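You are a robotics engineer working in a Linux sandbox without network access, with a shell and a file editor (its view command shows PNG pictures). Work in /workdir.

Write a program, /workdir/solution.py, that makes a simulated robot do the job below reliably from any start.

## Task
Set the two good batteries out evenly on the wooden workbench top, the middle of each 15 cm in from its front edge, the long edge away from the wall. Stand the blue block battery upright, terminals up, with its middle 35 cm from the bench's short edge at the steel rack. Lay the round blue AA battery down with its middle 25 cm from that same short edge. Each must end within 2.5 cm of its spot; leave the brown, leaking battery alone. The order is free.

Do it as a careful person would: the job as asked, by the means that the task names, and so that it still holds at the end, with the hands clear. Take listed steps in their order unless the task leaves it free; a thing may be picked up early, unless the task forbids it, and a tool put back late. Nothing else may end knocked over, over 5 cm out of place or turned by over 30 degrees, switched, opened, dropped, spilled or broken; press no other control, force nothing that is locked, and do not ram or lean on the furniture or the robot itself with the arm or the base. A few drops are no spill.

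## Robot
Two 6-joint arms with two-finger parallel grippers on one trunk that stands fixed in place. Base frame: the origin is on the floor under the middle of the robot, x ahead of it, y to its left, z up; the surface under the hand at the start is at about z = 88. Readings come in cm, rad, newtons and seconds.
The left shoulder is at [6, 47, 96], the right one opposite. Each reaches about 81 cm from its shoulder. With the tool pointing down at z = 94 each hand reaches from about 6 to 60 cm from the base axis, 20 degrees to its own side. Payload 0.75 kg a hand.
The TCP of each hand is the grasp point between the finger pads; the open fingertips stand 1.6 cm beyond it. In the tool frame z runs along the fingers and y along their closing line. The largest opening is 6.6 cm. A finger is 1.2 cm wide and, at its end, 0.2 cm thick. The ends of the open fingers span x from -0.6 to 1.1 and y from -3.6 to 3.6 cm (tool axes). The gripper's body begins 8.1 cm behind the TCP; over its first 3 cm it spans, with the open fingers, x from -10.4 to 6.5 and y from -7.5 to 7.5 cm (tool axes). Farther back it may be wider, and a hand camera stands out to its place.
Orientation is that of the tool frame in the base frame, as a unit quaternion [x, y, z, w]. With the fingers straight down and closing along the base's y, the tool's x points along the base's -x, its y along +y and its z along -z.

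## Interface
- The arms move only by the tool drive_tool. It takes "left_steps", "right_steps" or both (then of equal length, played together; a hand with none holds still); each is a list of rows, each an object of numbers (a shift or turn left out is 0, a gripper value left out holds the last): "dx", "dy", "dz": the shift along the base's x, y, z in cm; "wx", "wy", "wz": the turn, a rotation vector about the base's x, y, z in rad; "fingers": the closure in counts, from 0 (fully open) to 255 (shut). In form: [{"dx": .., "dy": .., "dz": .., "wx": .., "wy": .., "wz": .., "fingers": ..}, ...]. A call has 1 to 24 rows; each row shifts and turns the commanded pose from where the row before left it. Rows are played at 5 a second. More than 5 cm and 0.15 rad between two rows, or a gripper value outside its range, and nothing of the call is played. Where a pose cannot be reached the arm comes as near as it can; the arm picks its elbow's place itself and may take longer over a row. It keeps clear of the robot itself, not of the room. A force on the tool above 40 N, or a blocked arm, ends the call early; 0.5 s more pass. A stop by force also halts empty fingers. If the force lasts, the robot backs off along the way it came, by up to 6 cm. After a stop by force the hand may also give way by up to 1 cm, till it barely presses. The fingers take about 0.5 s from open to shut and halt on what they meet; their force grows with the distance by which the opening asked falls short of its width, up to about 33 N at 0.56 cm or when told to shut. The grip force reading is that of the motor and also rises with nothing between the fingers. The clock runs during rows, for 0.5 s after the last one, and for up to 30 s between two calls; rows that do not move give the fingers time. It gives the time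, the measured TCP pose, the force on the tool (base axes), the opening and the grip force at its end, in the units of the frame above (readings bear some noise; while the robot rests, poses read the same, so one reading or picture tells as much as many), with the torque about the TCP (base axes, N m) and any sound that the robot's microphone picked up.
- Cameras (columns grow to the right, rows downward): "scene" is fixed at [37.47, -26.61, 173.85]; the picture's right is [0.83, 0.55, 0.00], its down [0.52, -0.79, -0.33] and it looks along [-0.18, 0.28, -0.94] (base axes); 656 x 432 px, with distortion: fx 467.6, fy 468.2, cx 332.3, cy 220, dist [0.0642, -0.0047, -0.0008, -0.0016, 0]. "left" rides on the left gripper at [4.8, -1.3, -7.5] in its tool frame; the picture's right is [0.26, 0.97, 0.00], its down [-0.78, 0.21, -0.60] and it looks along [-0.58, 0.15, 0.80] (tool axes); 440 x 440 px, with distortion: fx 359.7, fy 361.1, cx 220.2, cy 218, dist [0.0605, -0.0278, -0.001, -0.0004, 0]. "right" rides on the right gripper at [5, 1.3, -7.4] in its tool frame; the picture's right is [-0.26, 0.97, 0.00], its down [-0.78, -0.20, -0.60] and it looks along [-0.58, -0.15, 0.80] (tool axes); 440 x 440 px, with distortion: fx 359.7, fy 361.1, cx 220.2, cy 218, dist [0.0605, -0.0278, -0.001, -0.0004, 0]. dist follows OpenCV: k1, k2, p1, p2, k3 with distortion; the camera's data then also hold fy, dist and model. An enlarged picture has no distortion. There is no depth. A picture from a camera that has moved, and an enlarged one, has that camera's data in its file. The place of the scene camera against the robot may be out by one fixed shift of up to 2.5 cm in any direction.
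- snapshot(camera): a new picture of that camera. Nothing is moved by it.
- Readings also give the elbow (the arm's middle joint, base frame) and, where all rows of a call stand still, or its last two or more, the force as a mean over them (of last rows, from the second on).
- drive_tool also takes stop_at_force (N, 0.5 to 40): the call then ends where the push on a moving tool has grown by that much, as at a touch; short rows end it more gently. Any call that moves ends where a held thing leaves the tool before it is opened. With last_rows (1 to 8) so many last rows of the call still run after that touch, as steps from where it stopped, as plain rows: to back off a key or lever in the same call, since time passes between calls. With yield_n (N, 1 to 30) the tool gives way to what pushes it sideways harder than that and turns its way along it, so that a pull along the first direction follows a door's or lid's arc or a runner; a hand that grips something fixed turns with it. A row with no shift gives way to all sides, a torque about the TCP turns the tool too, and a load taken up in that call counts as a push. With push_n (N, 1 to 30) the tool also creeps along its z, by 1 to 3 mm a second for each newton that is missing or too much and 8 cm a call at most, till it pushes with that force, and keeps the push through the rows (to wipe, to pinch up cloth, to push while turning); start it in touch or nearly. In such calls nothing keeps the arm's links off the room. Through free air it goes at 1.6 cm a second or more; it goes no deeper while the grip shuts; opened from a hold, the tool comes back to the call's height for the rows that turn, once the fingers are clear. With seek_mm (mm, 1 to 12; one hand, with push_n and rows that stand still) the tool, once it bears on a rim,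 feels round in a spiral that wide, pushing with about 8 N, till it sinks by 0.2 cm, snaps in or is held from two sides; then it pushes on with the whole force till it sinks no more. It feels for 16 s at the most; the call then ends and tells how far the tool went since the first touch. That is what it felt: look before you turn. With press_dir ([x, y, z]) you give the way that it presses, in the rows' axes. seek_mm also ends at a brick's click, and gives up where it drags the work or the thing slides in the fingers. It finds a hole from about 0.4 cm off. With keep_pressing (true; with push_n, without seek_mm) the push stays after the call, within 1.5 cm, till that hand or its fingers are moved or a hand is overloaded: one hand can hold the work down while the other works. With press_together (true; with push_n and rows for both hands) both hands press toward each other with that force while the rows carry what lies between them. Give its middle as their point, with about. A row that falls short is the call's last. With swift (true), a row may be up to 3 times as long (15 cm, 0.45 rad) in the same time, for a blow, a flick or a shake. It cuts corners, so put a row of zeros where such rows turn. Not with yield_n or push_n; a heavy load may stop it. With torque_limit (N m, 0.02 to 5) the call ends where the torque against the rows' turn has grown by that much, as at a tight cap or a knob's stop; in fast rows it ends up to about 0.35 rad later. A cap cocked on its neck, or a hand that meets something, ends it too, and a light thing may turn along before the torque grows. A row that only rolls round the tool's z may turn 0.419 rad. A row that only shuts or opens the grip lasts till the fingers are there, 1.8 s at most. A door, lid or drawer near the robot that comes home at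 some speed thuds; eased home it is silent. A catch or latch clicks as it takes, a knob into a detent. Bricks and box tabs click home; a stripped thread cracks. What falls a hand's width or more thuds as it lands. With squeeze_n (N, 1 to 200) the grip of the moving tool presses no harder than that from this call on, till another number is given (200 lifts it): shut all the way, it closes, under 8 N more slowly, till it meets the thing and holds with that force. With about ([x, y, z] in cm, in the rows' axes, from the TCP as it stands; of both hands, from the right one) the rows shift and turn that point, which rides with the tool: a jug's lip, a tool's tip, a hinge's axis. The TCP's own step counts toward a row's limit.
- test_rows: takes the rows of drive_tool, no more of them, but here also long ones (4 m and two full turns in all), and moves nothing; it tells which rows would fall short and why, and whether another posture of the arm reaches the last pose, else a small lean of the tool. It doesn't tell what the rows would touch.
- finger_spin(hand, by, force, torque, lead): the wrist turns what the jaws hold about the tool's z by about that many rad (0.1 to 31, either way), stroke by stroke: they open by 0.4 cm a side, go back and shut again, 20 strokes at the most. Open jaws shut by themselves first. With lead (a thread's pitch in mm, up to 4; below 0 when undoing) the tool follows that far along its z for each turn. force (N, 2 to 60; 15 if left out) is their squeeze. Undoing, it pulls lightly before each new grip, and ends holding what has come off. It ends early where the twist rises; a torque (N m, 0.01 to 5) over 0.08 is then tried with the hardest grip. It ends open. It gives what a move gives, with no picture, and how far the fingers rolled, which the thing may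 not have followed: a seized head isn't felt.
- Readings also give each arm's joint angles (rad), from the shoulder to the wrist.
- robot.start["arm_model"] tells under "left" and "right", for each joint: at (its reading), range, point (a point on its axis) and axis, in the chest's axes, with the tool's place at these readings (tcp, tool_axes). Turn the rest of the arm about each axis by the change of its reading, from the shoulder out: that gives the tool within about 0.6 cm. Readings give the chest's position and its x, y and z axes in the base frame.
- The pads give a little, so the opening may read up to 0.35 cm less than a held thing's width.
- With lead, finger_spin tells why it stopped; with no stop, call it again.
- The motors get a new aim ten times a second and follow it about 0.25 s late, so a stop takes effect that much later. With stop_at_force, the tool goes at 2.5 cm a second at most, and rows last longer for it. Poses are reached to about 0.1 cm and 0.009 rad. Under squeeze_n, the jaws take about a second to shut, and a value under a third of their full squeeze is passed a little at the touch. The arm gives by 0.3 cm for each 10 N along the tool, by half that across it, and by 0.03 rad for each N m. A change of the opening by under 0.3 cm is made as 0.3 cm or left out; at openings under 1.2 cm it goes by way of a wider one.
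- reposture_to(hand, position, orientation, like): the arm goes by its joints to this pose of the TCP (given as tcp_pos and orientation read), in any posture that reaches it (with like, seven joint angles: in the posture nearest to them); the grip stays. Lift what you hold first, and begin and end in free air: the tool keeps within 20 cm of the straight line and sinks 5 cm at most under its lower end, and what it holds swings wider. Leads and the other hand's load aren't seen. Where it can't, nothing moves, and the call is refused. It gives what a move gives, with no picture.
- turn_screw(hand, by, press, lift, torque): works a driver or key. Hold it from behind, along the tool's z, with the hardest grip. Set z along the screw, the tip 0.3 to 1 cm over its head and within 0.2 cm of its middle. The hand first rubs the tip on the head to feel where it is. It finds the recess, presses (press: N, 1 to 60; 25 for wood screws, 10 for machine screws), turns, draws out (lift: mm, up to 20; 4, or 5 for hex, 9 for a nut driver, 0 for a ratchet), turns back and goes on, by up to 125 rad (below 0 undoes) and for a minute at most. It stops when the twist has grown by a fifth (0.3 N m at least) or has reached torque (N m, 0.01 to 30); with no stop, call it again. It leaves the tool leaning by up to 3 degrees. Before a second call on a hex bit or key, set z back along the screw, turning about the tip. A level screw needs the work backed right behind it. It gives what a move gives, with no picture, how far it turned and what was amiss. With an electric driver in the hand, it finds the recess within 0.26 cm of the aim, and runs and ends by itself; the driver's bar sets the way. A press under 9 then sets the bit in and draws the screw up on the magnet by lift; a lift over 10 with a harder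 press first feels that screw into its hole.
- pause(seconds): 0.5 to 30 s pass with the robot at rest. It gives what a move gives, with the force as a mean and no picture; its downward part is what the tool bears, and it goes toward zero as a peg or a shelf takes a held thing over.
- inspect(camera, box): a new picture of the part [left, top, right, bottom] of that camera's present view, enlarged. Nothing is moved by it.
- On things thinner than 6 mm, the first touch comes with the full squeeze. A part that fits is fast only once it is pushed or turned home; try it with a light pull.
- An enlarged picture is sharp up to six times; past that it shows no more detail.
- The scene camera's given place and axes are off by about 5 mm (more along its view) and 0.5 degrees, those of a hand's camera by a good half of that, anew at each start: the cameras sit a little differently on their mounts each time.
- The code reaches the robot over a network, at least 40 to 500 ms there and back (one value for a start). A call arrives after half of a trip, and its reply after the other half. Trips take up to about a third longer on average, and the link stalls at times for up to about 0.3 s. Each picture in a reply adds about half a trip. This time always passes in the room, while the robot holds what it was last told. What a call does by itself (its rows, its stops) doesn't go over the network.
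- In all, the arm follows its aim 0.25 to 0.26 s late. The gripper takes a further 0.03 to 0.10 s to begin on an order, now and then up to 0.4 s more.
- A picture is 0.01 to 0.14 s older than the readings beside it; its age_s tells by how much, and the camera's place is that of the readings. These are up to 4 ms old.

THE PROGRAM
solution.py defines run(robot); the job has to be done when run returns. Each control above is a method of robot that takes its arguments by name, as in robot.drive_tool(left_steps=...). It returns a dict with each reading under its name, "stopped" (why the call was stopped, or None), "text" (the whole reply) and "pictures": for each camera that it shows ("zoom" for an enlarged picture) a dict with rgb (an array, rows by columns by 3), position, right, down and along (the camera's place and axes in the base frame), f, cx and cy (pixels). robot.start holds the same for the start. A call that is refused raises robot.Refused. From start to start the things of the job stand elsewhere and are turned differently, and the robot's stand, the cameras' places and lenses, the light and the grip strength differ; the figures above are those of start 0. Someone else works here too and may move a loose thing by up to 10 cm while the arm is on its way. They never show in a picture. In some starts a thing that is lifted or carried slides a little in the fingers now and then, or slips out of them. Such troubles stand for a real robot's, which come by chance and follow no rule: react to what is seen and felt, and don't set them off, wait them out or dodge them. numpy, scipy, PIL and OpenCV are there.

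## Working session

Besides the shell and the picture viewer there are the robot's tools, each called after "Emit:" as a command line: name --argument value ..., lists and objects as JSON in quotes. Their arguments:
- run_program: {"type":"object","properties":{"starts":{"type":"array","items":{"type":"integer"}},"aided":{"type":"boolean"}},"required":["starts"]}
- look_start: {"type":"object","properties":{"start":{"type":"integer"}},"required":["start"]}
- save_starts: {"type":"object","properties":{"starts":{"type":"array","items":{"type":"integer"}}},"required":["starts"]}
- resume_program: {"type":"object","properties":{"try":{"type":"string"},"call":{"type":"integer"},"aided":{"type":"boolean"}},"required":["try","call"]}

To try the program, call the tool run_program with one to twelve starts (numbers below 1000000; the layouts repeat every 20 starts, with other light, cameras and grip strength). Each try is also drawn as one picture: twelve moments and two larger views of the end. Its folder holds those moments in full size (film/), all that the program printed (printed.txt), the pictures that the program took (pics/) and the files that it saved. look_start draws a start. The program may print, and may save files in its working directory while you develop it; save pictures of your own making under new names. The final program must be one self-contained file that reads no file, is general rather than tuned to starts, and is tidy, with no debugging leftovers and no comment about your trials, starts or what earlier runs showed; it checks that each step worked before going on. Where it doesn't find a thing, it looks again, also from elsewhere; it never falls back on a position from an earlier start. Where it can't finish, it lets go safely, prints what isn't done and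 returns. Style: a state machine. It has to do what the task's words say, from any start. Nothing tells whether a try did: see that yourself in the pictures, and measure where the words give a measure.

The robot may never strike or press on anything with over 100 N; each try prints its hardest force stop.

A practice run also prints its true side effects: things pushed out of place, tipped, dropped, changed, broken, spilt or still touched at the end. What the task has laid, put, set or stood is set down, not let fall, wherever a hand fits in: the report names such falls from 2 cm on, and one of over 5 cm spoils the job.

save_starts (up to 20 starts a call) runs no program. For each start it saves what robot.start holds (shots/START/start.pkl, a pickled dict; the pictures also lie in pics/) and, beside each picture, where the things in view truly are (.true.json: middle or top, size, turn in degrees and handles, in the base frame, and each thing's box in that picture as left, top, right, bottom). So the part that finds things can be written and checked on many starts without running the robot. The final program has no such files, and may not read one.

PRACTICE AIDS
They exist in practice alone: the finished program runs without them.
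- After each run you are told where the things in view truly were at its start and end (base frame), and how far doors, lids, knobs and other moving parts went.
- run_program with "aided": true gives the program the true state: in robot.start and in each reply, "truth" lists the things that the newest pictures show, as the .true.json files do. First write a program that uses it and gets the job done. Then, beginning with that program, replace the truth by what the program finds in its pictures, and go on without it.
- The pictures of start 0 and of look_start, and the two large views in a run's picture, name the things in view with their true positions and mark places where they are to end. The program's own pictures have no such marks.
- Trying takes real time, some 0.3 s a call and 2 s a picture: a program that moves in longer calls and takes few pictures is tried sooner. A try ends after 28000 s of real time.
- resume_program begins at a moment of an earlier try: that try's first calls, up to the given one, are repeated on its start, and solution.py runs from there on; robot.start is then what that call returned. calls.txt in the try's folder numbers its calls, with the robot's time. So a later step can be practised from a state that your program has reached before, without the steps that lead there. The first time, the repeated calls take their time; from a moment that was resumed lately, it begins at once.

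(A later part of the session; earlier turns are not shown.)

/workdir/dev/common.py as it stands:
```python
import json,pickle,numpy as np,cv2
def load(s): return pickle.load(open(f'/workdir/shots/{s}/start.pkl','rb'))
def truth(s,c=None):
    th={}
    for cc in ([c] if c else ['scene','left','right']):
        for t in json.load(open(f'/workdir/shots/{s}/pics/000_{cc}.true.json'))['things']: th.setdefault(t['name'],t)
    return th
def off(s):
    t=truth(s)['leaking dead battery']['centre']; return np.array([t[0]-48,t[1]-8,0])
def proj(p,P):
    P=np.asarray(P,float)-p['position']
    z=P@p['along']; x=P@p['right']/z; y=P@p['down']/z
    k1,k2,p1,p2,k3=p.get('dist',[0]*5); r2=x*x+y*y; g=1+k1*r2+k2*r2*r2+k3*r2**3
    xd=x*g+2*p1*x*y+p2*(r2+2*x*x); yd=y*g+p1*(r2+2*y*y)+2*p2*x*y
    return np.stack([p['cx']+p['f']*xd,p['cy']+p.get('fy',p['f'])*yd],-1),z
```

```bash
cd /workdir/dev && cat > a3.py <<'E'
from common import *
from scipy.spatial.transform import Rotation as R
np.set_printoptions(precision=3,suppress=True,linewidth=200)
for s in range(20):
    st=load(s)
    for c in ['right','left']:
        p=st['pictures'][c]; T=R.from_quat(st[c+'_orientation']).as_matrix()
        print(s,c,T.T@(p['position']-st[c+'_tcp_pos']),T.T@p['right'],T.T@p['along'],p['f'],p['cx'],p['cy'],p['dist'][:2],p['age_s'])
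E
python3 a3.py
```

```text
0 right [ 5.05  1.24 -7.48] [-0.258  0.966 -0.001] [-0.577 -0.153  0.803] 359.7 220.2 218.0 [ 0.06  -0.028] 0.038
0 left [ 4.886 -1.391 -7.358] [0.255 0.967 0.   ] [-0.578  0.152  0.802] 359.7 220.2 218.0 [ 0.06  -0.028] 0.039
1 right [ 4.915  1.239 -7.571] [-0.257  0.967  0.002] [-0.575 -0.154  0.803] 359.7 220.2 218.0 [ 0.06  -0.028] 0.065
1 left [ 4.863 -1.404 -7.357] [0.256 0.967 0.   ] [-0.576  0.152  0.803] 359.7 220.2 218.0 [ 0.06  -0.028] 0.073
2 right [ 4.916  1.239 -7.601] [-0.256  0.967  0.001] [-0.575 -0.153  0.804] 359.7 220.2 218.0 [ 0.06  -0.028] 0.021
2 left [ 4.886 -1.361 -7.358] [ 0.256  0.967 -0.   ] [-0.577  0.153  0.802] 359.7 220.2 218.0 [ 0.06  -0.028] 0.024
3 right [ 4.883  1.199 -7.551] [-0.258  0.966 -0.001] [-0.575 -0.152  0.804] 359.7 220.2 218.0 [ 0.06  -0.028] 0.041
3 left [ 4.869 -1.376 -7.355] [ 0.255  0.967 -0.   ] [-0.577  0.152  0.802] 359.7 220.2 218.0 [ 0.06  -0.028] 0.044
4 right [ 4.913  1.224 -7.583] [-0.257  0.967  0.   ] [-0.578 -0.154  0.801] 359.7 220.2 218.0 [ 0.06  -0.028] 0.027
4 left [ 4.876 -1.397 -7.351] [0.257 0.966 0.   ] [-0.578  0.153  0.802] 359.7 220.2 218.0 [ 0.06  -0.028] 0.028
5 right [ 4.933  1.249 -7.561] [-0.258  0.966  0.002] [-0.576 -0.156  0.803] 359.7 220.2 218.0 [ 0.06  -0.028] 0.023
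5 left [ 4.889 -1.381 -7.378] [0.254 0.967 0.002] [-0.578  0.15   0.802] 359.7 220.2 218.0 [ 0.06  -0.028] 0.04
6 right [ 4.928  1.234 -7.538] [-0.257  0.967  0.002] [-0.577 -0.155  0.802] 359.7 220.2 218.0 [ 0.06  -0.028] 0.046
6 left [ 4.861 -1.387 -7.351] [ 0.257  0.966 -0.   ] [-0.575  0.153  0.804] 359.7 220.2 218.0 [ 0.06  -0.028] 0.041
7 right [ 4.896  1.23  -7.576] [-0.256  0.967  0.   ] [-0.577 -0.153  0.802] 359.7 220.2 218.0 [ 0.06  -0.028] 0.028
7 left [ 4.901 -1.385 -7.373] [ 0.255  0.967 -0.001] [-0.578  0.153  0.801] 359.7 220.2 218.0 [ 0.06  -0.028] 0.028
8 right [ 4.916  1.259 -7.591] [-0.256  0.967  0.   ] [-0.576 -0.153  0.803] 359.7 220.2 218.0 [ 0.06  -0.028] 0.023
8 left [ 4.884 -1.366 -7.355] [ 0.256  0.967 -0.001] [-0.577  0.154  0.802] 359.7 220.2 218.0 [ 0.06  -0.028] 0.051
9 right [ 4.938  1.234 -7.573] [-0.258  0.966 -0.   ] [-0.575 -0.154  0.804] 359.7 220.2 218.0 [ 0.06  -0.028] 0.036
9 left [ 4.889 -1.401 -7.362] [ 0.255  0.967 -0.   ] [-0.577  0.152  0.803] 359.7 220.2 218.0 [ 0.06  -0.028] 0.037
10 right [ 4.935  1.229 -7.565] [-0.256  0.967 -0.001] [-0.578 -0.152  0.802] 359.7 220.2 218.0 [ 0.06  -0.028] 0.053
10 left [ 4.886 -1.381 -7.368] [ 0.257  0.966 -0.001] [-0.577  0.154  0.802] 359.7 220.2 218.0 [ 0.06  -0.028] 0.026
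11 right [ 4.933  1.224 -7.593] [-0.257  0.966  0.   ] [-0.577 -0.154  0.802] 359.7 220.2 218.0 [ 0.06  -0.028] 0.095
11 left [ 4.876 -1.366 -7.345] [ 0.256  0.967 -0.001] [-0.576  0.154  0.803] 359.7 220.2 218.0 [ 0.06  -0.028] 0.073
12 right [ 4.935  1.209 -7.556] [-0.257  0.966 -0.003] [-0.577 -0.151  0.802] 359.7 220.2 218.0 [ 0.06  -0.028] 0.023
12 left [ 4.829 -1.416 -7.346] [ 0.254  0.967 -0.004] [-0.576  0.155  0.803] 359.7 220.2 218.0 [ 0.06  -0.028] 0.037
13 right [ 4.918  1.219 -7.566] [-0.255  0.967 -0.001] [-0.577 -0.152  0.802] 359.7 220.2 218.0 [ 0.06  -0.028] 0.092
13 left [ 4.88  -1.406 -7.375] [ 0.258  0.966 -0.   ] [-0.577  0.154  0.802] 359.7 220.2 218.0 [ 0.06  -0.028] 0.098
14 right [ 4.961  1.219 -7.561] [-0.256  0.967 -0.002] [-0.578 -0.152  0.802] 359.7 220.2 218.0 [ 0.06  -0.028] 0.02
14 left [ 4.882 -1.398 -7.322] [0.254 0.967 0.001] [-0.579  0.152  0.801] 359.7 220.2 218.0 [ 0.06  -0.028] 0.036
15 right [ 4.936  1.224 -7.598] [-0.256  0.967  0.002] [-0.577 -0.155  0.802] 359.7 220.2 218.0 [ 0.06  -0.028] 0.111
15 left [ 4.876 -1.369 -7.353] [0.254 0.967 0.001] [-0.578  0.152  0.802] 359.7 220.2 218.0 [ 0.06  -0.028] 0.11
16 right [ 4.923  1.219 -7.566] [-0.255  0.967  0.001] [-0.576 -0.153  0.803] 359.7 220.2 218.0 [ 0.06  -0.028] 0.034
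16 left [ 4.884 -1.366 -7.355] [0.256 0.967 0.001] [-0.577  0.152  0.803] 359.7 220.2 218.0 [ 0.06  -0.028] 0.049
17 right [ 4.895  1.204 -7.573] [-0.257  0.966  0.001] [-0.576 -0.154  0.803] 359.7 220.2 218.0 [ 0.06  -0.028] 0.021
17 left [ 4.869 -1.397 -7.382] [0.255 0.967 0.002] [-0.578  0.151  0.802] 359.7 220.2 218.0 [ 0.06  -0.028] 0.018
18 right [ 4.898  1.244 -7.559] [-0.255  0.967 -0.001] [-0.577 -0.152  0.803] 359.7 220.2 218.0 [ 0.06  -0.028] 0.084
18 left [ 4.896 -1.404 -7.367] [ 0.257  0.966 -0.001] [-0.577  0.154  0.802] 359.7 220.2 218.0 [ 0.06  -0.028] 0.082
19 right [ 4.896  1.229 -7.581] [-0.257  0.966  0.004] [-0.575 -0.156  0.803] 359.7 220.2 218.0 [ 0.06  -0.028] 0.043
19 left [ 4.864 -1.387 -7.381] [0.255 0.967 0.002] [-0.576  0.15   0.803] 359.7 220.2 218.0 [ 0.06  -0.028] 0.027
```

View /workdir/runs/002_start7/pics/000_scene.png

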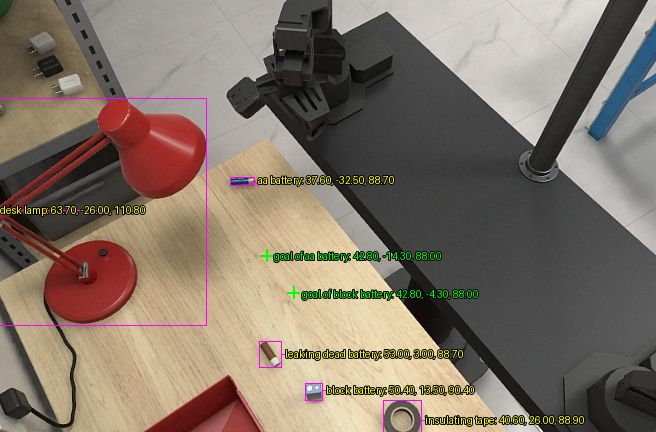

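```bash
cd /workdir/dev && cat > a4.py <<'E'
from common import *
from PIL import Image
from scipy.optimize import least_squares
g=np.stack(np.meshgrid(np.arange(30,85,.5),np.arange(-40,0,.5),np.arange(88,140,.5),indexing='ij'),-1)
no=np.zeros(g.shape[:3]); yes=no.copy()
for s in range(20):
    if s==12: continue
    st=load(s); p=dict(st['pictures']['scene']); o=off(s)
    obs=[(t['centre'],[(t['box'][0]+t['box'][2])/2-.5,(t['box'][1]+t['box'][3])/2-.5]) for n,t in truth(s,'scene').items() if 'box' in t and n in('aa battery','block battery','leaking dead battery','insulating tape','desk lamp switch')]
    def res(d):
        q=dict(p,position=p['position']+d)
        return np.r_[(proj(q,[a for a,b in obs])[0]-[b for a,b in obs]).ravel(),d*.3]
    d=least_squares(res,np.zeros(3),loss='soft_l1').x; p['position']=p['position']+d
    rgb=p['rgb'].astype(float)
    red=(rgb[...,0]>1.6*rgb[...,1])&(rgb[...,0]>50)
    red=cv2.morphologyEx(red.astype('u1'),cv2.MORPH_CLOSE,np.ones((7,7)))>0
    uv,z=proj(p,g+o); u=uv[...,0].round().astype(int); v=uv[...,1].round().astype(int)
    ins=(u>=0)&(u<656)&(v>=0)&(v<432); r=red[v.clip(0,431),u.clip(0,655)]
    yes+=ins&r; no+=ins&~r
occ=(no<=1)&(yes>=5)
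for k in range(0,g.shape[2],4):
    m=occ[:,:,k]&(g[:,:,k,0]<60)
    if m.any():
        P=g[:,:,k][m]; print(g[0,0,k,2],'x',P[:,0].min(),P[:,0].max(),'y',P[:,1].min(),P[:,1].max())
im=np.hstack([occ.max(1).T[::-1],occ.max(0).T[::-1]]).astype('u1')*255
Image.fromarray(im).resize((im.shape[1]*4,im.shape[0]*4),0).save('t.png')
E
python3 a4.py
```

```text
90.0 x 59.5 59.5 y -24.0 -23.5
92.0 x 59.5 59.5 y -24.0 -21.5
94.0 x 59.5 59.5 y -23.0 -20.5
96.0 x 59.5 59.5 y -21.5 -20.0
98.0 x 59.5 59.5 y -20.5 -17.0
100.0 x 59.0 59.5 y -17.5 -17.0
102.0 x 59.5 59.5 y -17.5 -16.0
104.0 x 59.5 59.5 y -16.0 -15.5
106.0 x 52.5 59.5 y -26.5 -15.0
108.0 x 52.0 53.0 y -27.5 -25.5
110.0 x 51.5 53.0 y -29.5 -21.5
112.0 x 48.5 53.5 y -29.5 -19.0
114.0 x 46.0 53.0 y -24.0 -17.0
116.0 x 44.5 53.5 y -24.0 -15.0
118.0 x 43.5 53.5 y -23.0 -13.5
120.0 x 42.5 59.5 y -25.0 -11.5
122.0 x 41.5 59.5 y -24.5 -10.5
124.0 x 41.0 59.5 y -23.0 -11.5
126.0 x 41.5 59.0 y -22.0 -12.0
128.0 x 42.5 56.0 y -21.0 -12.5
130.0 x 43.5 53.5 y -20.5 -13.5
132.0 x 47.5 52.5 y -20.5 -15.5
134.0 x 49.0 51.0 y -18.5 -16.0
```

View /workdir/dev/t.png

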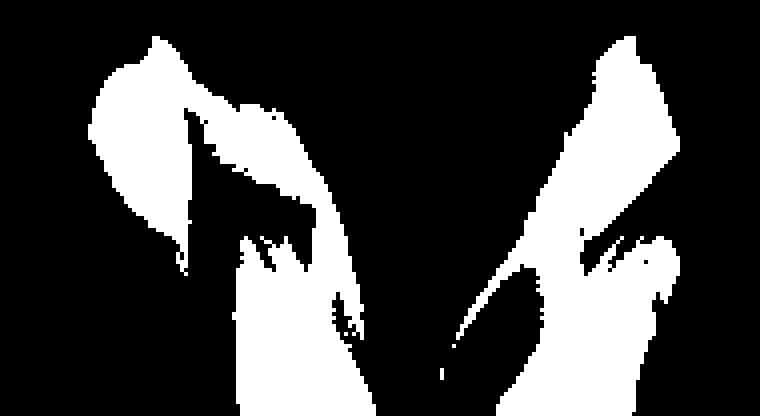

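```bash
cd /workdir && cat > solution.py <<'E'
import numpy as np, pickle, time
from scipy.spatial.transform import Rotation as Rot
DOWN=np.diag([-1.,1,-1])
def ori(yaw,lean=0,roll=0):
    return Rot.from_euler('ZYX',[yaw,-lean,roll],degrees=True).as_matrix()@DOWN
def run(robot):
    log=[robot.start]; cur=[robot.start]
    def goto(h,p,R,fingers=None):
        s=cur[0]; p0=np.array(s[h+'_tcp_pos']); R0=Rot.from_quat(s[h+'_orientation']).as_matrix()
        d=np.array(p)-p0; w=Rot.from_matrix(R@R0.T).as_rotvec()
        n=int(max(1,np.ceil(np.linalg.norm(d)/3),np.ceil(np.linalg.norm(w)/.13)))
        row=dict(zip(['dx','dy','dz','wx','wy','wz'],map(float,np.r_[d,w]/n)))
        if fingers is not None: row['fingers']=fingers
        rows=[row]*n
        t=robot.test_rows(**{h+'_steps':rows}); print('test',t)
        t0=time.time()
        r=robot.drive_tool(**{h+'_steps':rows})
        print(h,p,'->',r[h+'_tcp_pos'],r['stopped'],list(r['pictures']),r['time_s'],round(time.time()-t0,1))
        if len(log)==1: print(r['text'],r.keys())
        cur[0]=r; log.append(r)
        r=robot.snapshot(camera=h); log.append(r)
        if len(log)==3: print(r['text'],r.keys())
    s=robot.start
    p=np.array(s['right_tcp_pos']); goto('right',[24,p[1],p[2]],ori(0))
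    goto('right',[24,-22,106],ori(0))
    goto('right',[24,-22,100],ori(0))
    goto('right',[24,-18,106],ori(-30))
    goto('right',[27,-18,106],ori(-60))
    goto('right',[27,-18,106],ori(-90,-15))
    goto('right',[22,-22,108],ori(-20,-15))
    goto('right',[20,-22,106],ori(0,15))
    goto('right',[20,-22,108],ori(10,45))
    goto('right',[18,-26,108],ori(0))
    goto('right',[18,-26,108],ori(0),255)
    goto('left',[28,20,108],ori(0))
    goto('left',[28,20,102],ori(0))
    goto('left',[28,20,106],ori(-30))
    goto('left',[28,20,106],ori(-60,10))
    goto('left',[30,14,110],ori(-55,50))
    goto('left',[28,20,106],ori(20,-10))
    goto('left',[28,20,106],ori(20,-10),255)
    pickle.dump(log,open('log.pkl','wb'))
E
```

```text
(no output)
```

Emit:
run_program --starts '[0,8]' --aided true

```text
start 0: the program ran to its end; ended at 46 s after 54 calls; force stops 0; side effects: none; picture: runs/003_start0/film.png
truly, at the start (base frame, cm): block battery middle [40.7, 10.2, 90.4], turned 112.0 degrees; workbench top top [52.6, 45.0, 88.0], turned -90.0 degrees; aa battery middle [30.3, -29.5, 88.7], turned -30.0 degrees; leaking dead battery middle [48.0, 8.0, 88.7], turned -90.0 degrees; desk lamp middle [58.7, -21.0, 110.8], turned -110.0 degrees; insulating tape middle [35.6, 31.0, 88.9], turned -90.0 degrees; desk lamp switch middle [63.8, -27.9, 90.2], slid to -0.0 (shut 0.0, open 0.2)
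truly, at the end (base frame, cm): block battery middle [40.7, 10.2, 90.4], turned 112.0 degrees; workbench top top [52.6, 45.0, 88.0], turned -90.0 degrees; aa battery middle [30.3, -29.5, 88.7], turned -30.0 degrees; insulating tape middle [35.6, 31.0, 88.9], turned -90.0 degrees; leaking dead battery middle [48.0, 8.0, 88.7], turned -90.0 degrees; kitchen scale middle [39.6, 57.0, 88.9], turned -90.0 degrees; battery bin middle [67.6, 18.0, 94.2], turned -90.0 degrees
truly, parts that move: desk lamp switch slides from 0 (shut) to 2 (open) mm: -0 at the start, -0 to -0 on the way, -0 at the end; kitchen scale tare button slides from 0 (shut) to 2 (open) mm: -0 at the start, -0 to -0 on the way, -0 at the end
4.08, 109.97] None [] 39.5 1.1
test {'stopped': None, 'text': 'every row is in reach', 'every row is in reach': '', 'truth': [{'name': 'block battery', 'centre': [40.7, 10.2, 90.4], 'size': [2.6, 1.8, 4.8], 'yaw': 112.0, 'tilt': 0, 'foot_top_z': [88.0, 92.8]}, {'name': 'workbench top', 'top': [52.6, 45.0, 88.0], 'size': [158.8, 60.8], 'yaw': -90.0}, {'name': 'aa battery', 'centre': [30.3, -29.5, 88.7], 'size': [5.0, 1.4, 1.5], 'yaw': -30.0, 'tilt': 0, 'foot_top_z': [88.0, 89.4]}, {'name': 'insulating tape', 'centre': [35.6, 31.0, 88.9], 'size': [6.2, 6.2, 1.9], 'yaw': -90.0, 'tilt': 0, 'foot_top_z': [88.0, 89.9]}, {'name': 'leaking dead battery', 'centre': [48.0, 8.0, 88.7], 'size': [5.0, 1.4, 1.4], 'yaw': -90.0, 'tilt': 0, 'foot_top_z': [88.0, 89.4]}, {'name': 'kitchen scale tare button', 'centre': [31.0, 51.5, 89.9], 'handles': [[31.0, 51.5, 90.1]], 'moves': 'slides', 'axis': [0.0, 0.0, -1.0], 'now': -0.0, 'shut_open': [0.0, 0.2]}, {'name': 'battery bin', 'centre': [67.6, 18.0, 94.2], 'size': [15.0, 23.5, 12.5], 'yaw': -90.0, 'tilt': 0, 'foot_top_z': [88.0, 100.5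], 'handles': [[56.2, 18.0, 94.5]]}], 'pictures': {}}
left [28, 20, 106] -> [27.58, 20.34, 106.72] None [] 43.6 2.0
test {'stopped': None, 'text': 'every row is in reach', 'every row is in reach': '', 'truth': [{'name': 'block battery', 'centre': [40.7, 10.2, 90.4], 'size': [2.6, 1.8, 4.8], 'yaw': 112.0, 'tilt': 0, 'foot_top_z': [88.0, 92.8]}, {'name': 'workbench top', 'top': [52.6, 45.0, 88.0], 'size': [158.8, 60.8], 'yaw': -90.0}, {'name': 'aa battery', 'centre': [30.3, -29.5, 88.7], 'size': [5.0, 1.4, 1.5], 'yaw': -30.0, 'tilt': 0, 'foot_top_z': [88.0, 89.4]}, {'name': 'insulating tape', 'centre': [35.6, 31.0, 88.9], 'size': [6.2, 6.2, 1.9], 'yaw': -90.0, 'tilt': 0, 'foot_top_z': [88.0, 89.9]}, {'name': 'leaking dead battery', 'centre': [48.0, 8.0, 88.7], 'size': [5.0, 1.4, 1.4], 'yaw': -90.0, 'tilt': 0, 'foot_top_z': [88.0, 89.4]}, {'name': 'kitchen scale tare button', 'centre': [31.0, 51.5, 89.9], 'handles': [[31.0, 51.5, 90.1]], 'moves': 'slides', 'axis': [0.0, 0.0, -1.0], 'now': -0.0, 'shut_open': [0.0, 0.2]}, {'name': 'kitchen scale', 'centre': [39.6, 57.0, 88.9], 'size': [17.0, 22.0, 1.8], 'yaw': -90.0, 'tilt': 0, 'foot_top_z': [88.0, 89.8]}, {'name': 'battery bin', 'centre': [67.6, 18.0, 94.2], 'size': [15.0, 23.5, 12.5], 'yaw': -90.0, 'tilt': 0, 'foot_top_z': [88.0, 100.5], 'handles': [[56.2, 18.0, 94.5]]}], 'pictures': {}}
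left [28, 20, 106] -> [27.98, 20.02, 106.16] None [] 45.9 0.9

start 8: the program ran to its end; ended at 46 s after 54 calls; force stops 0; side effects: none; picture: runs/003_start8/film.png
truly, at the start (base frame, cm): block battery middle [34.9, 18.7, 90.4], turned -35.0 degrees; aa battery middle [29.0, -22.5, 88.7], turned -30.0 degrees; leaking dead battery middle [53.0, 13.0, 88.7], turned -90.0 degrees; insulating tape middle [40.6, 36.0, 88.9], turned -90.0 degrees; right workbench drawer middle [45.3, 14.6, 75.8], slid to 0.0 (shut 0.0, open 38.5); desk lamp middle [63.7, -16.0, 110.8], turned -110.0 degrees
truly, at the end (base frame, cm): block battery middle [34.9, 18.7, 90.4], turned -35.0 degrees; aa battery middle [29.0, -22.5, 88.7], turned -30.0 degrees; insulating tape middle [40.6, 36.0, 88.9], turned -90.0 degrees; leaking dead battery middle [53.0, 13.0, 88.7], turned -90.0 degrees; kitchen scale tare button middle [36.0, 56.5, 89.9], slid to -0.0 (shut 0.0, open 0.2)
truly, parts that move: right workbench drawer slides from 0 (shut) to 385 (open) mm: 0 at the start, 0 to 0 on the way, 0 at the end; desk lamp switch slides from 0 (shut) to 2 (open) mm: -0 at the start, -0 to -0 on the way, -0 at the end; kitchen scale tare button slides from 0 (shut) to 2 (open) mm: -0 at the start, -0 to -0 on the way, -0 at the end
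'every row is in reach', 'every row is in reach': '', 'truth': [{'name': 'block battery', 'centre': [34.9, 18.7, 90.4], 'size': [2.6, 1.8, 4.8], 'yaw': -35.0, 'tilt': 0, 'foot_top_z': [88.0, 92.8]}, {'name': 'aa battery', 'centre': [29.0, -22.5, 88.7], 'size': [5.0, 1.4, 1.5], 'yaw': -30.0, 'tilt': 0, 'foot_top_z': [88.0, 89.4]}, {'name': 'insulating tape', 'centre': [40.6, 36.0, 88.9], 'size': [6.2, 6.2, 1.9], 'yaw': -90.0, 'tilt': 0, 'foot_top_z': [88.0, 89.9]}, {'name': 'leaking dead battery', 'centre': [53.0, 13.0, 88.7], 'size': [5.0, 1.4, 1.4], 'yaw': -90.0, 'tilt': 0, 'foot_top_z': [88.0, 89.4]}, {'name': 'kitchen scale tare button', 'centre': [36.0, 56.5, 89.9], 'handles': [[36.0, 56.5, 90.1]], 'moves': 'slides', 'axis': [0.0, 0.0, -1.0], 'now': -0.0, 'shut_open': [0.0, 0.2]}], 'pictures': {}}
left [30, 14, 110] -> [30.08, 14.1, 109.8] None [] 39.3 1.2
test {'stopped': None, 'text': 'every row is in reach', 'every row is in reach': '', 'truth': [{'name': 'block battery', 'centre': [34.9, 18.7, 90.4], 'size': [2.6, 1.8, 4.8], 'yaw': -35.0, 'tilt': 0, 'foot_top_z': [88.0, 92.8]}, {'name': 'aa battery', 'centre': [29.0, -22.5, 88.7], 'size': [5.0, 1.4, 1.5], 'yaw': -30.0, 'tilt': 0, 'foot_top_z': [88.0, 89.4]}, {'name': 'leaking dead battery', 'centre': [53.0, 13.0, 88.7], 'size': [5.0, 1.4, 1.4], 'yaw': -90.0, 'tilt': 0, 'foot_top_z': [88.0, 89.4]}, {'name': 'insulating tape', 'centre': [40.6, 36.0, 88.9], 'size': [6.2, 6.2, 1.9], 'yaw': -90.0, 'tilt': 0, 'foot_top_z': [88.0, 89.9]}], 'pictures': {}}
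left [28, 20, 106] -> [27.66, 20.19, 106.82] None [] 43.5 1.9
test {'stopped': None, 'text': 'every row is in reach', 'every row is in reach': '', 'truth': [{'name': 'block battery', 'centre': [34.9, 18.7, 90.4], 'size': [2.6, 1.8, 4.8], 'yaw': -35.0, 'tilt': 0, 'foot_top_z': [88.0, 92.8]}, {'name': 'aa battery', 'centre': [29.0, -22.5, 88.7], 'size': [5.0, 1.4, 1.5], 'yaw': -30.0, 'tilt': 0, 'foot_top_z': [88.0, 89.4]}, {'name': 'insulating tape', 'centre': [40.6, 36.0, 88.9], 'size': [6.2, 6.2, 1.9], 'yaw': -90.0, 'tilt': 0, 'foot_top_z': [88.0, 89.9]}, {'name': 'leaking dead battery', 'centre': [53.0, 13.0, 88.7], 'size': [5.0, 1.4, 1.4], 'yaw': -90.0, 'tilt': 0, 'foot_top_z': [88.0, 89.4]}, {'name': 'kitchen scale tare button', 'centre': [36.0, 56.5, 89.9], 'handles': [[36.0, 56.5, 90.1]], 'moves': 'slides', 'axis': [0.0, 0.0, -1.0], 'now': -0.0, 'shut_open': [0.0, 0.2]}], 'pictures': {}}
left [28, 20, 106] -> [28.03, 19.93, 106.48] None [] 45.2 0.6
```

```bash
cd /workdir && ls runs/003_start0 runs/003_start0/pics | head -40; grep -v '^test' runs/003_start0/printed.txt | cut -c1-400; cat runs/003_start0/calls.txt | head -8 | cut -c1-300
cat > dev/mont.py <<'E'
import sys,numpy as np,cv2
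from PIL import Image
def mont(ims,cols=4,scale=1,out='/workdir/dev/t.png',labels=None):
    h=max(i.shape[0] for i in ims); w=max(i.shape[1] for i in ims); rows=-(-len(ims)//cols)
    M=np.zeros((rows*h,cols*w,3),'u1')
    for k,i in enumerate(ims):
        if i.ndim==2: i=np.dstack([i]*3)
        M[k//cols*h:k//cols*h+i.shape[0],k%cols*w:k%cols*w+i.shape[1]]=i
        if labels: cv2.putText(M,str(labels[k]),(k%cols*w+3,k//cols*h+int(16/scale)),0,.5/scale,(255,0,255),max(1,int(1.5/scale)))
    if scale!=1: M=cv2.resize(M,None,fx=scale,fy=scale,interpolation=cv2.INTER_AREA)
    Image.fromarray(M).save(out)
E
cd dev; python3 -c "
import pickle
from mont import *
L=pickle.load(open('../runs/003_start0/log.pkl','rb'))
ims=[p['rgb'] for r in L[1:] for p in r['pictures'].values()]
mont(ims,5,.75,labels=list(range(len(ims))))
"
```

```text
runs/003_start0:
calls.txt
film
film.png
log.pkl
pics
printed.txt
solution.py

runs/003_start0/pics:
000_left.json
000_left.png
000_right.json
000_right.png
000_scene.json
000_scene.png
003_right.json
003_right.png
006_right.json
006_right.png
010_right.json
010_right.png
013_right.json
013_right.png
017_right.json
017_right.png
020_right.json
020_right.png
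024_right.json
024_right.png
027_right.json
027_right.png
031_right.json
031_right.png
034_right.json
034_right.png
037_right.json
037_right.png
041_left.json
041_left.png
right [24, np.float64(-17.76), np.float64(107.98)] -> [24.22, -17.52, 107.73] None [] 1.6 0.9
time_s: 1.6
left_tcp_pos: [28.73, 4.29, 109.94]
left_orientation: [0.0, 1.0, 0.006, -0.004]
left_contact_force: [1.2, -3.0, 2.4]
left_ft_torque: [0.15, 0.19, -0.05]
left_width: 6.59
left_gripper_force: 0.1
left_joint angles: [1.08, 0.564, 0.0, 0.606, 0.002, 1.986, 1.08]
left_elbow: [15.9, 28.39, 118.19]
right_tcp_pos: [24.22, -17.52, 107.73]
right_orientation: [-0.003, 1.0, -0.009, -0.005]
right_contact_force: [9.2, 13.1, 6.3]
right_ft_torque: [-0.27, 0.29, 0.05]
right_width: 6.59
right_gripper_force: 0.0
right_joint angles: [1.018, -0.028, 0.0, 1.548, 0.0, 1.642, 1.011]
right_elbow: [8.71, -42.69, 126.21]
right joints allow a turn about the tool's z of: [1.92, -4.014]
chest position: [0.01, 0.0, 95.99]
chest axes: [[1.0, 0.0, 0.0], [0.0, 1.0, 0.0], [0.0, 0.0, 1.0]] dict_keys(['stopped', 'text', 'time_s', 'left_tcp_pos', 'left_orientation', 'left_contact_force', 'left_ft_torque', 'left_width', 'left_gripper_force', 'left_joint angles', 'left_elbow', 'right_tcp_pos', 'right_orientation', 'right_contact_force', 'right_ft_torque', 'right_width', 'right_gripper_force', 'right_joint angles', 'right_el
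taken dict_keys(['stopped', 'text', 'taken', 'truth', 'pictures'])
right [24, -22, 106] -> [23.76, -21.92, 106.16] None [] 3.5 0.7
right [24, -22, 100] -> [23.78, -22.34, 100.68] None [] 5.6 0.8
right [24, -18, 106] -> [24.23, -18.27, 105.6] None [] 8.2 1.1
right [27, -18, 106] -> [26.63, -17.92, 106.04] None [] 10.7 1.0
right [27, -18, 106] -> [27.41, -17.73, 105.35] None [] 13.2 1.0
right [22, -22, 108] -> [22.08, -22.0, 107.94] None [] 16.8 1.6
right [20, -22, 106] -> [19.84, -21.98, 106.5] None [] 19.6 1.1
right [20, -22, 108] -> [19.88, -21.91, 108.11] None [] 22.1 1.1
right [18, -26, 108] -> [17.88, -26.39, 108.25] None [] 25.1 1.2
right [18, -26, 108] -> [18.02, -26.04, 107.96] None [] 26.8 0.6
left [28, 20, 108] -> [27.98, 19.78, 108.04] None [] 29.5 1.3
left [28, 20, 102] -> [27.94, 20.34, 102.14] None [] 31.7 0.8
left [28, 20, 106] -> [27.99, 20.11, 105.45] None [] 34.2 1.0
left [28, 20, 106] -> [28.17, 19.7, 106.3] None [] 36.7 1.0
left [30, 14, 110] -> [30.06, 14.08, 109.97] None [] 39.5 1.1
left [28, 20, 106] -> [27.58, 20.34, 106.72] None [] 43.6 2.0
left [28, 20, 106] -> [27.98, 20.02, 106.16] None [] 45.9 0.9
1 0.2 s test_rows
2 1.6 s drive_tool
3 1.9 s snapshot
4 2.3 s test_rows
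5 3.5 s drive_tool
6 3.8 s snapshot
7 4.2 s test_rows
8 5.6 s drive_tool
```

View /workdir/dev/t.png

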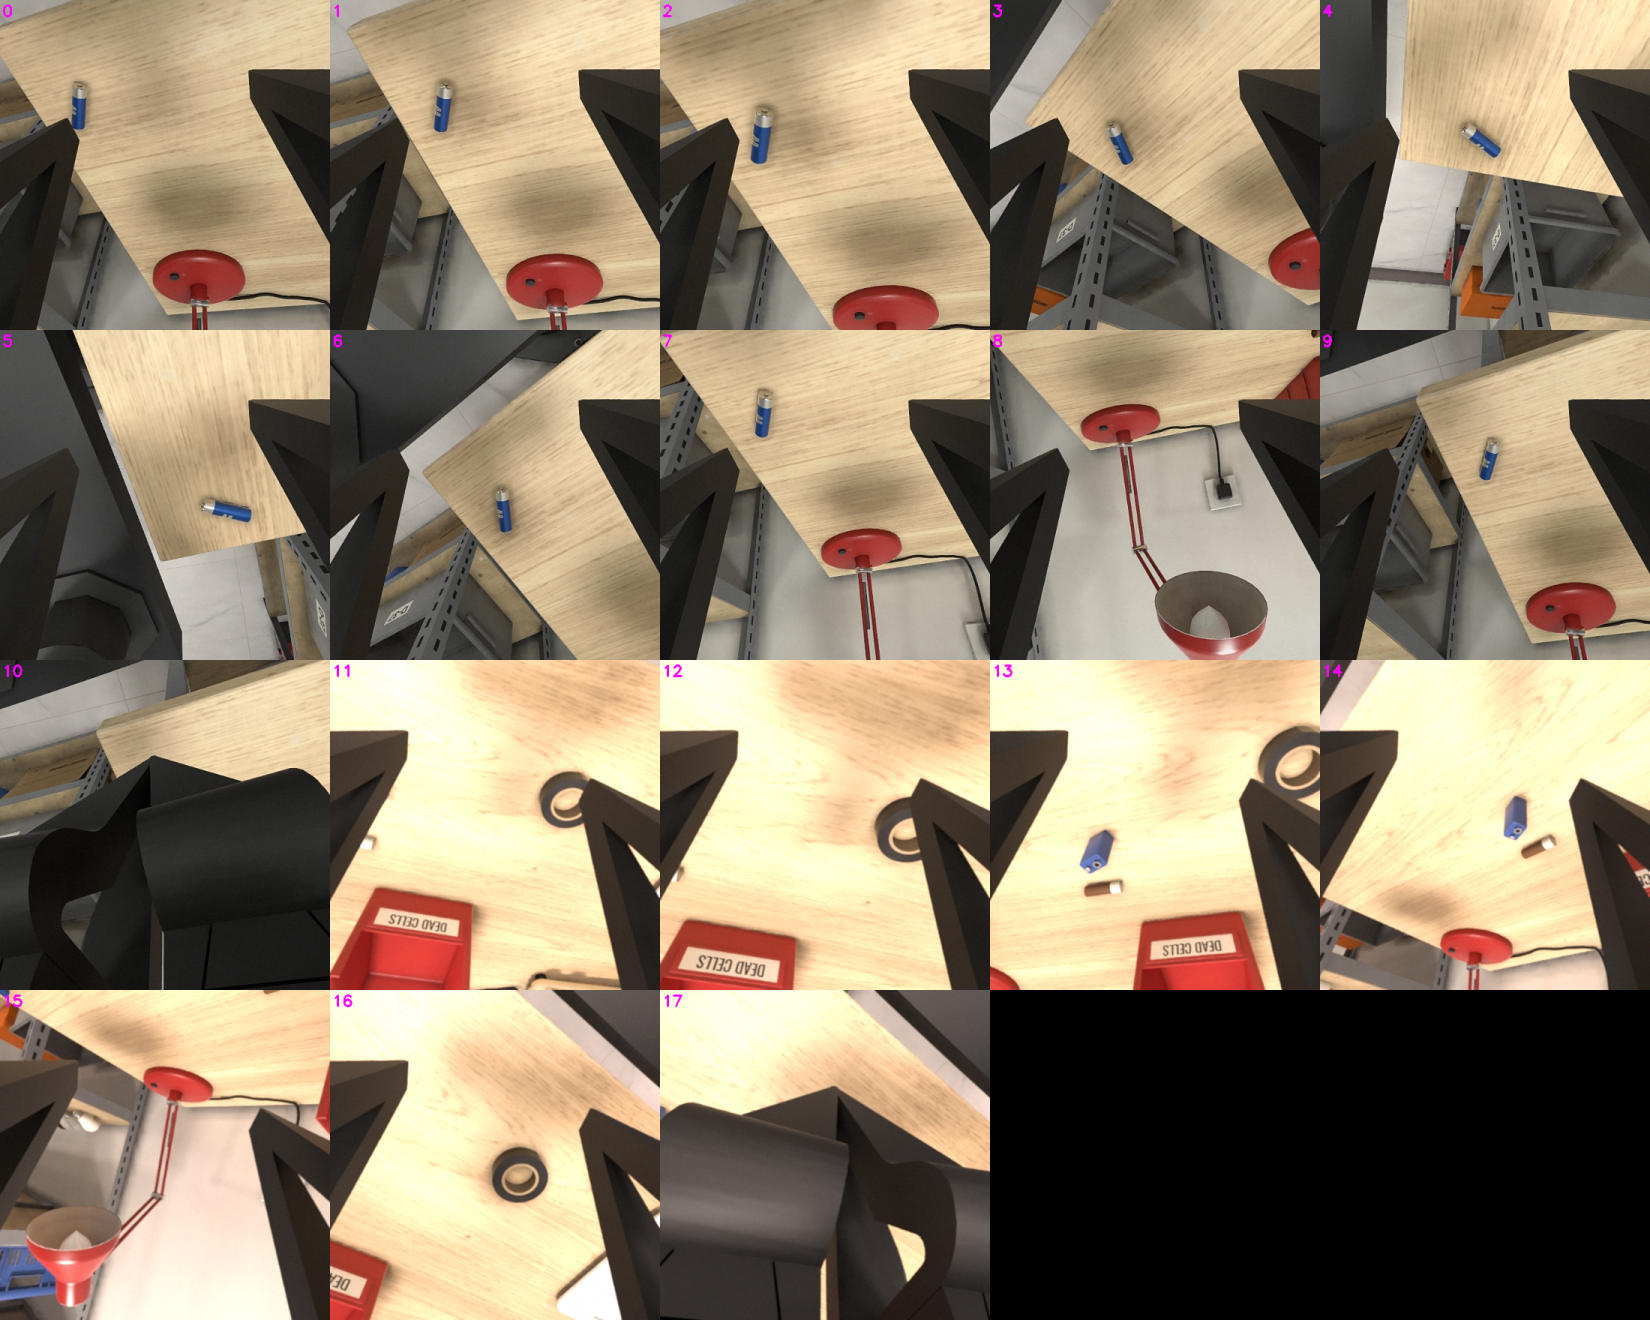

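```bash
cd /workdir/dev && cat > cal0.py <<'E'
from common import *
from mont import *
import sys,itertools
from scipy.optimize import least_squares
from scipy.spatial.transform import Rotation as Rot
np.set_printoptions(precision=3,suppress=True,linewidth=200)
def corr(p,x):
    A=np.stack([p['right'],p['down'],p['along']],1); A=Rot.from_matrix(A).as_matrix()
    B=A@Rot.from_rotvec(x[:3]).as_matrix()
    return dict(p,position=p['position']+A@x[3:6],right=B[:,0],down=B[:,1],along=B[:,2],f=p['f']*(1+x[7]),fy=p['fy']*(1+x[7]),cx=p['cx']+x[8],cy=p['cy']+x[9],dist=p['dist']+np.array([x[10],0,0,0,0]))
def back(p,uv,z):
    K=np.array([[p['f'],0,p['cx']],[0,p['fy'],p['cy']],[0,0,1]])
    n=cv2.undistortPoints(np.asarray(uv,float).reshape(-1,1,2),K,p['dist']).reshape(-1,2)
    d=n[:,:1]*p['right']+n[:,1:]*p['down']+p['along']
    return p['position']+d*((z-p['position'][2])/d[:,2:])
def ortho(p,z,box,res=.1):
    X,Y=np.meshgrid(np.arange(box[0],box[1],res),np.arange(box[2],box[3],res),indexing='ij')
    uv,d=proj(p,np.stack([X,Y,X*0+z],-1)); uv[d<3]=-9
    rgb=p['rgb'].astype('f4'); g=np.log(rgb[...,2]+rgb[...,1]+10)
    b=cv2.GaussianBlur(rgb,(0,0),1.5)
    m=((b[...,0]>100)&(b[...,0]>b[...,2]*1.04)&(b[...,0]<1.5*b[...,1])).astype('u1'); m=cv2.erode(m,np.ones((7,7)),borderValue=0)
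    mp=uv.astype('f4')
    G=cv2.remap(g,mp,None,cv2.INTER_LINEAR); M=cv2.remap(m,mp,None,cv2.INTER_NEAREST).astype('f4')
    hp=(cv2.GaussianBlur(G*M,(0,0),.8)/(cv2.GaussianBlur(M,(0,0),.8)+1e-6)-cv2.GaussianBlur(G*M,(0,0),4)/(cv2.GaussianBlur(M,(0,0),4)+1e-6))*M
    return hp,M,uv
def match(A,B,r,h=16):
    out=[]
    for i in range(h+r,A[0].shape[0]-h-r,h):
        for j in range(h+r,A[0].shape[1]-h-r,h):
            if A[1][i-h:i+h+1,j-h:j+h+1].min()<1 or B[1][i,j]<1: continue
            c=cv2.matchTemplate(B[0][i-h-r:i+h+r+1,j-h-r:j+h+r+1],A[0][i-h:i+h+1,j-h:j+h+1],cv2.TM_CCOEFF_NORMED)
            a,b=np.unravel_index(c.argmax(),c.shape)
            if c[a,b]<.6 or min(a,b)==0 or max(a,b)==2*r: continue
            da=.5*(c[a-1,b]-c[a+1,b])/(c[a-1,b]-2*c[a,b]+c[a+1,b]); db=.5*(c[a,b-1]-c[a,b+1])/(c[a,b-1]-2*c[a,b]+c[a,b+1])
            q=cv2.getRectSubPix(np.dstack([B[2],B[2][...,:1]]).astype('f4'),(1,1),(float(j+b-r+db),float(i+a-r+da)))[0,0,:2]
            out.append(np.r_[A[2][i,j],q])
    return np.array(out).reshape(-1,4)
for run,s in [('003_start0',0),('003_start8',8)]:
  L=pickle.load(open(f'../runs/{run}/log.pkl','rb'))
  P=[p for r in L[1:] for p in r['pictures'].values()]
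  for ids,box in [([0,1,2,3,4,5,6,7,9],(16,60,-42,5)),([11,12,13,14,16],(16,62,-10,48))]:
    x=np.zeros(11)
    for r in [30,8]:
        O={i:ortho(corr(P[i],x),88+x[6],box) for i in ids}
        Ms={(i,j):match(O[i],O[j],r) for i,j in itertools.combinations(ids,2)}
        def res(x,pri):
            C={i:corr(P[i],x) for i in ids}
            return np.concatenate([((back(C[i],m[:,:2],88+x[6])-back(C[j],m[:,2:],88+x[6]))[:,:2]).ravel()/.05 for (i,j),m in Ms.items() if len(m)]+[x/pri])
        for pri in ([np.array([.05]*3+[.5]*3+[1e-4,1e-5,1e-3,1e-3,1e-5]),np.array([.05]*3+[.5]*3+[1,1e-5,1e-3,1e-3,1e-5]),np.array([.05]*3+[.5]*3+[1,.02,5,5,.05])][:1 if r==30 else 3]):
            f=least_squares(res,x*(pri>2e-3),loss='cauchy',f_scale=2,args=(pri,),x_scale=pri); x=f.x
            print(s,ids[0],r,len(f.fun)//2,'rot',np.degrees(x[:3]),'t',x[3:6],'z',x[6:],'med',np.median(abs(f.fun))*.05)
            if r==8:
                t=truth(s)['aa battery' if ids[0]==0 else 'leaking dead battery']
    pickle.dump(x,open(f'x_{s}_{ids[0]}.pkl','wb'))
E
time python3 cal0.py
```

```text
0 0 30 4415 rot [-2.409 -1.797  2.491] t [ 0.797 -0.63   0.94 ] z [-0.  0. -0. -0.  0.] med 0.2085873295227998
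0 0 8 4091 rot [-2.837 -2.153  2.176] t [ 0.981 -0.769  0.637] z [-0. -0. -0. -0.  0.] med 0.18378985918948487
0 0 8 4091 rot [-2.828 -2.186  2.327] t [ 1.135 -1.587  1.708] z [-1.526  0.    -0.    -0.     0.   ] med 0.14792412176980463
0 0 8 4091 rot [-0.498 -1.04   2.392] t [ 0.78  -1.44   1.069] z [ -1.653   0.025   2.86  -12.566   0.002] med 0.13249567387428485
0 11 30 1385 rot [ 2.027 -1.493  1.101] t [0.363 1.221 0.719] z [ 0. -0.  0.  0.  0.] med 0.09677380499913824
0 11 8 1356 rot [ 2.113 -1.557  1.142] t [0.365 1.214 0.803] z [ 0. -0.  0.  0.  0.] med 0.10031014218860435
0 11 8 1356 rot [ 2.2   -1.434  1.114] t [0.351 1.444 0.597] z [ 0.318 -0.     0.     0.     0.   ] med 0.09716200436771061
0 11 8 1356 rot [ 1.118 -1.131  0.912] t [0.426 0.934 1.972] z [ 0.214 -0.069  2.195 -1.923 -0.003] med 0.08458540517476365
8 0 30 2800 rot [-5.217 -0.377 -3.431] t [ 1.145 -2.112  0.801] z [-0. -0. -0. -0.  0.] med 0.3043846600200695
8 0 8 2213 rot [-5.607 -0.324 -3.66 ] t [ 1.148 -2.279  0.713] z [-0. -0. -0. -0.  0.] med 0.23271936573325114
8 0 8 2213 rot [-4.837  0.37  -3.769] t [ 1.031 -3.084  2.04 ] z [-1.837  0.    -0.    -0.    -0.   ] med 0.16863099873257426
8 0 8 2213 rot [-3.091 -0.532 -3.696] t [ 0.991 -3.016  2.127] z [ -1.88   -0.002  -6.631 -11.406  -0.05 ] med 0.165924339613035
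8 11 30 1124 rot [ 3.133 -4.1    0.131] t [2.217 1.576 0.082] z [ 0.  0.  0. -0. -0.] med 0.1709770444333536
8 11 8 1120 rot [ 2.922 -4.024 -0.044] t [ 2.261  1.562 -0.1  ] z [ 0.  0.  0. -0. -0.] med 0.15561194607535356
8 11 8 1120 rot [ 3.782 -3.71  -0.055] t [ 2.266  2.641 -0.744] z [ 1.234  0.     0.    -0.    -0.   ] med 0.1521111313225756
8 11 8 1120 rot [ 2.221 -2.792  0.382] t [ 2.852  2.529 -2.048] z [ 0.691  0.079 16.59  15.652  0.015] med 0.12331004627468545
real	0m35.653s
user	0m42.830s
sys	0m0.229s
```

```bash
cd /workdir && cat > solution.py <<'E'
import numpy as np, pickle, time
from scipy.spatial.transform import Rotation as Rot
DOWN=np.diag([-1.,1,-1])
def ori(yaw,lean=0,roll=0):
    return Rot.from_euler('ZYX',[yaw,-lean,roll],degrees=True).as_matrix()@DOWN
def run(robot):
    log=[robot.start]; cur=[robot.start]
    def goto(h,p,R,fingers=None,snap=True,**kw):
        s=cur[0]; p0=np.array(s[h+'_tcp_pos']); R0=Rot.from_quat(s[h+'_orientation']).as_matrix()
        d=np.array(p)-p0; w=Rot.from_matrix(R@R0.T).as_rotvec()
        n=int(max(4,np.ceil(np.linalg.norm(d)/1.8),np.ceil(np.linalg.norm(w)/.085)))
        u=np.diff((1-np.cos(np.linspace(0,np.pi,n+1)))/2)
        rows=[dict(zip(['dx','dy','dz','wx','wy','wz'],map(float,np.r_[d,w]*k))) for k in u]+[{'dx':0}]*3
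        if fingers is not None: rows[0]['fingers']=fingers
        r=robot.drive_tool(**{h+'_steps':rows},**kw)
        print(h,np.round(p,1),'->',r[h+'_tcp_pos'],r[h+'_contact_force'],r['stopped'],r['time_s'])
        cur[0]=r; log.append(r)
        if snap:
            r=robot.snapshot(camera=h); log.append(r)
            print('    ',r['pictures'][h]['position'],r['pictures'][h]['age_s'],r['taken'])
    s=robot.start
    p=np.array(s['right_tcp_pos']); goto('right',[24,p[1],p[2]],ori(0))
    goto('right',[24,-22,106],ori(0))
    goto('right',[24,-22,100],ori(0))
    goto('right',[24,-18,106],ori(-30))
    goto('right',[27,-18,106],ori(-60))
    goto('right',[27,-18,106],ori(-90,-15))
    goto('right',[22,-22,108],ori(-20,-15))
    goto('right',[20,-22,106],ori(0,15))
    goto('right',[20,-22,108],ori(10,45))
    goto('right',[18,-26,108],ori(0))
    goto('right',[32,-12,94],ori(0),255)
    goto('right',[32,-12,86],ori(0),stop_at_force=4)
    goto('right',[32,-12,94],ori(0),0)
    goto('right',[20,-26,104],ori(0))
    log.append(robot.snapshot(camera='scene'))
    goto('left',[28,20,108],ori(0))
    goto('left',[28,20,102],ori(0))
    goto('left',[28,20,106],ori(-30))
    goto('left',[28,20,106],ori(-60,10))
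    goto('left',[30,14,110],ori(-55,50))
    goto('left',[28,20,106],ori(20,-10))
    goto('left',[34,8,98],ori(0),255)
    goto('left',[34,8,86],ori(0),stop_at_force=4)
    goto('left',[34,8,98],ori(0),0)
    pickle.dump(log,open('log.pkl','wb'))
E
```

```text
(no output)
```

Emit:
run_program --starts '[8]' --aided true

```text
start 8: the program ran to its end; ended at 77 s after 47 calls; force stops 0; side effects: none; picture: runs/004_start8/film.png
truly, at the start (base frame, cm): block battery middle [34.9, 18.7, 90.4], turned -35.0 degrees; aa battery middle [29.0, -22.5, 88.7], turned -30.0 degrees; leaking dead battery middle [53.0, 13.0, 88.7], turned -90.0 degrees; insulating tape middle [40.6, 36.0, 88.9], turned -90.0 degrees; right workbench drawer middle [45.3, 14.6, 75.8], slid to 0.0 (shut 0.0, open 38.5); desk lamp middle [63.7, -16.0, 110.8], turned -110.0 degrees
truly, at the end (base frame, cm): block battery middle [34.9, 18.7, 90.4], turned -35.0 degrees; aa battery middle [29.0, -22.5, 88.7], turned -30.0 degrees; leaking dead battery middle [53.0, 13.0, 88.7], turned -90.0 degrees; insulating tape middle [40.6, 36.0, 88.9], turned -90.0 degrees; desk lamp middle [63.7, -16.0, 110.8], turned -110.0 degrees; battery bin middle [72.6, 23.0, 94.2], turned -90.0 degrees
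truly, parts that move: right workbench drawer slides from 0 (shut) to 385 (open) mm: 0 at the start, 0 to 0 on the way, 0 at the end; desk lamp switch slides from 0 (shut) to 2 (open) mm: -0 at the start, -0 to -0 on the way, -0 at the end; kitchen scale tare button slides from 0 (shut) to 2 (open) mm: -0 at the start, -0 to -0 on the way, -0 at the end
   [ 18.69 -21.27 108.38] 0.028 
right [ 24 -18 106] -> [24.14, -18.18, 105.59] [-5.6, -11.8, -6.2] None 11.0
     [ 20.5  -14.59 113.14] 0.036 
right [ 27 -18 106] -> [26.8, -17.89, 105.99] [-7.6, -10.3, -7.0] None 14.3
     [ 25.36 -13.04 113.53] 0.03 
right [ 27 -18 106] -> [27.32, -17.68, 105.18] [9.7, 13.0, 4.7] None 17.5
     [ 28.67 -14.71 113.67] 0.028 
right [ 22 -22 108] -> [22.07, -22.11, 107.97] [1.7, 1.4, -7.9] None 22.4
     [ 20.27 -19.97 116.62] 0.041 
right [ 20 -22 106] -> [19.88, -21.98, 106.48] [5.4, 11.8, 5.5] None 25.8
     [ 13.15 -20.92 112.53] 0.042 
right [ 20 -22 108] -> [19.89, -21.94, 108.1] [1.3, 11.9, 4.7] None 29.0
     [ 10.95 -22.31 109.95] 0.03 
right [ 18 -26 108] -> [17.94, -26.29, 108.38] [-6.0, -7.7, -10.4] None 32.9
     [ 12.94 -25.09 115.92] 0.049 
right [ 32 -12  94] -> [31.75, -12.19, 93.8] [-10.2, -10.6, -0.7] None 37.5
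     [ 26.9  -10.91 101.41] 0.053 
right [ 32 -12  86] -> [31.86, -12.12, 93.26] [-5.6, -5.6, -5.3] stopped in row 2 (right hand): the force on the tool changed by as much as was asked; the commanded pose now lies on the row's line, as far along as the tool got 39.4
     [ 27.01 -10.81 100.85] 0.055 
right [ 32 -12  94] -> [32.02, -12.0, 93.8] [2.6, 2.9, -0.6] None 42.1
     [ 27.15 -10.71 101.41] 0.031 
right [ 20 -26 104] -> [20.43, -25.56, 104.64] [8.0, 9.8, 1.1] None 46.3
     [ 15.47 -24.35 112.2 ] 0.026 
left [ 28  20 108] -> [28.1, 19.71, 107.65] [9.2, -12.9, 7.9] None 49.6
     [ 23.32  18.2  115.05] 0.025 
left [ 28  20 102] -> [27.96, 20.2, 102.0] [10.0, -11.2, 2.9] None 52.2
     [ 23.05  18.84 109.38] 0.038 
left [ 28  20 106] -> [27.9, 20.13, 105.8] [0.4, 0.5, -6.1] None 55.5
     [ 23.11  21.36 113.23] 0.026 
left [ 28  20 106] -> [28.12, 19.81, 106.25] [7.9, -12.0, 6.3] None 58.7
     [ 24.    24.44 112.68] 0.043 
left [ 30  14 110] -> [30.08, 14.01, 109.86] [8.6, -10.2, 6.1] None 62.4
     [ 23.92  20.42 110.83] 0.027 
left [ 28  20 106] -> [27.62, 20.3, 106.79] [-7.3, 6.6, -5.5] None 68.2
     [ 24.55  17.67 114.74] 0.024 
left [34  8 98] -> [34.04, 8.3, 97.76] [-8.8, 12.5, -2.1] None 72.1
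     [ 29.29   6.8  105.19] 0.034 
left [34  8 86] -> [34.12, 8.18, 97.87] [-10.1, 14.4, -5.9] stopped in row 2 (left hand): the force on the tool changed by as much as was asked; the commanded pose now lies on the row's line, as far along as the tool got 73.9
     [ 29.38   6.71 105.28] 0.035 
left [34  8 98] -> [34.01, 7.97, 98.0] [-1.5, 1.5, 0.8] None 76.6
     [ 29.2    6.55 105.39] 0.035
```

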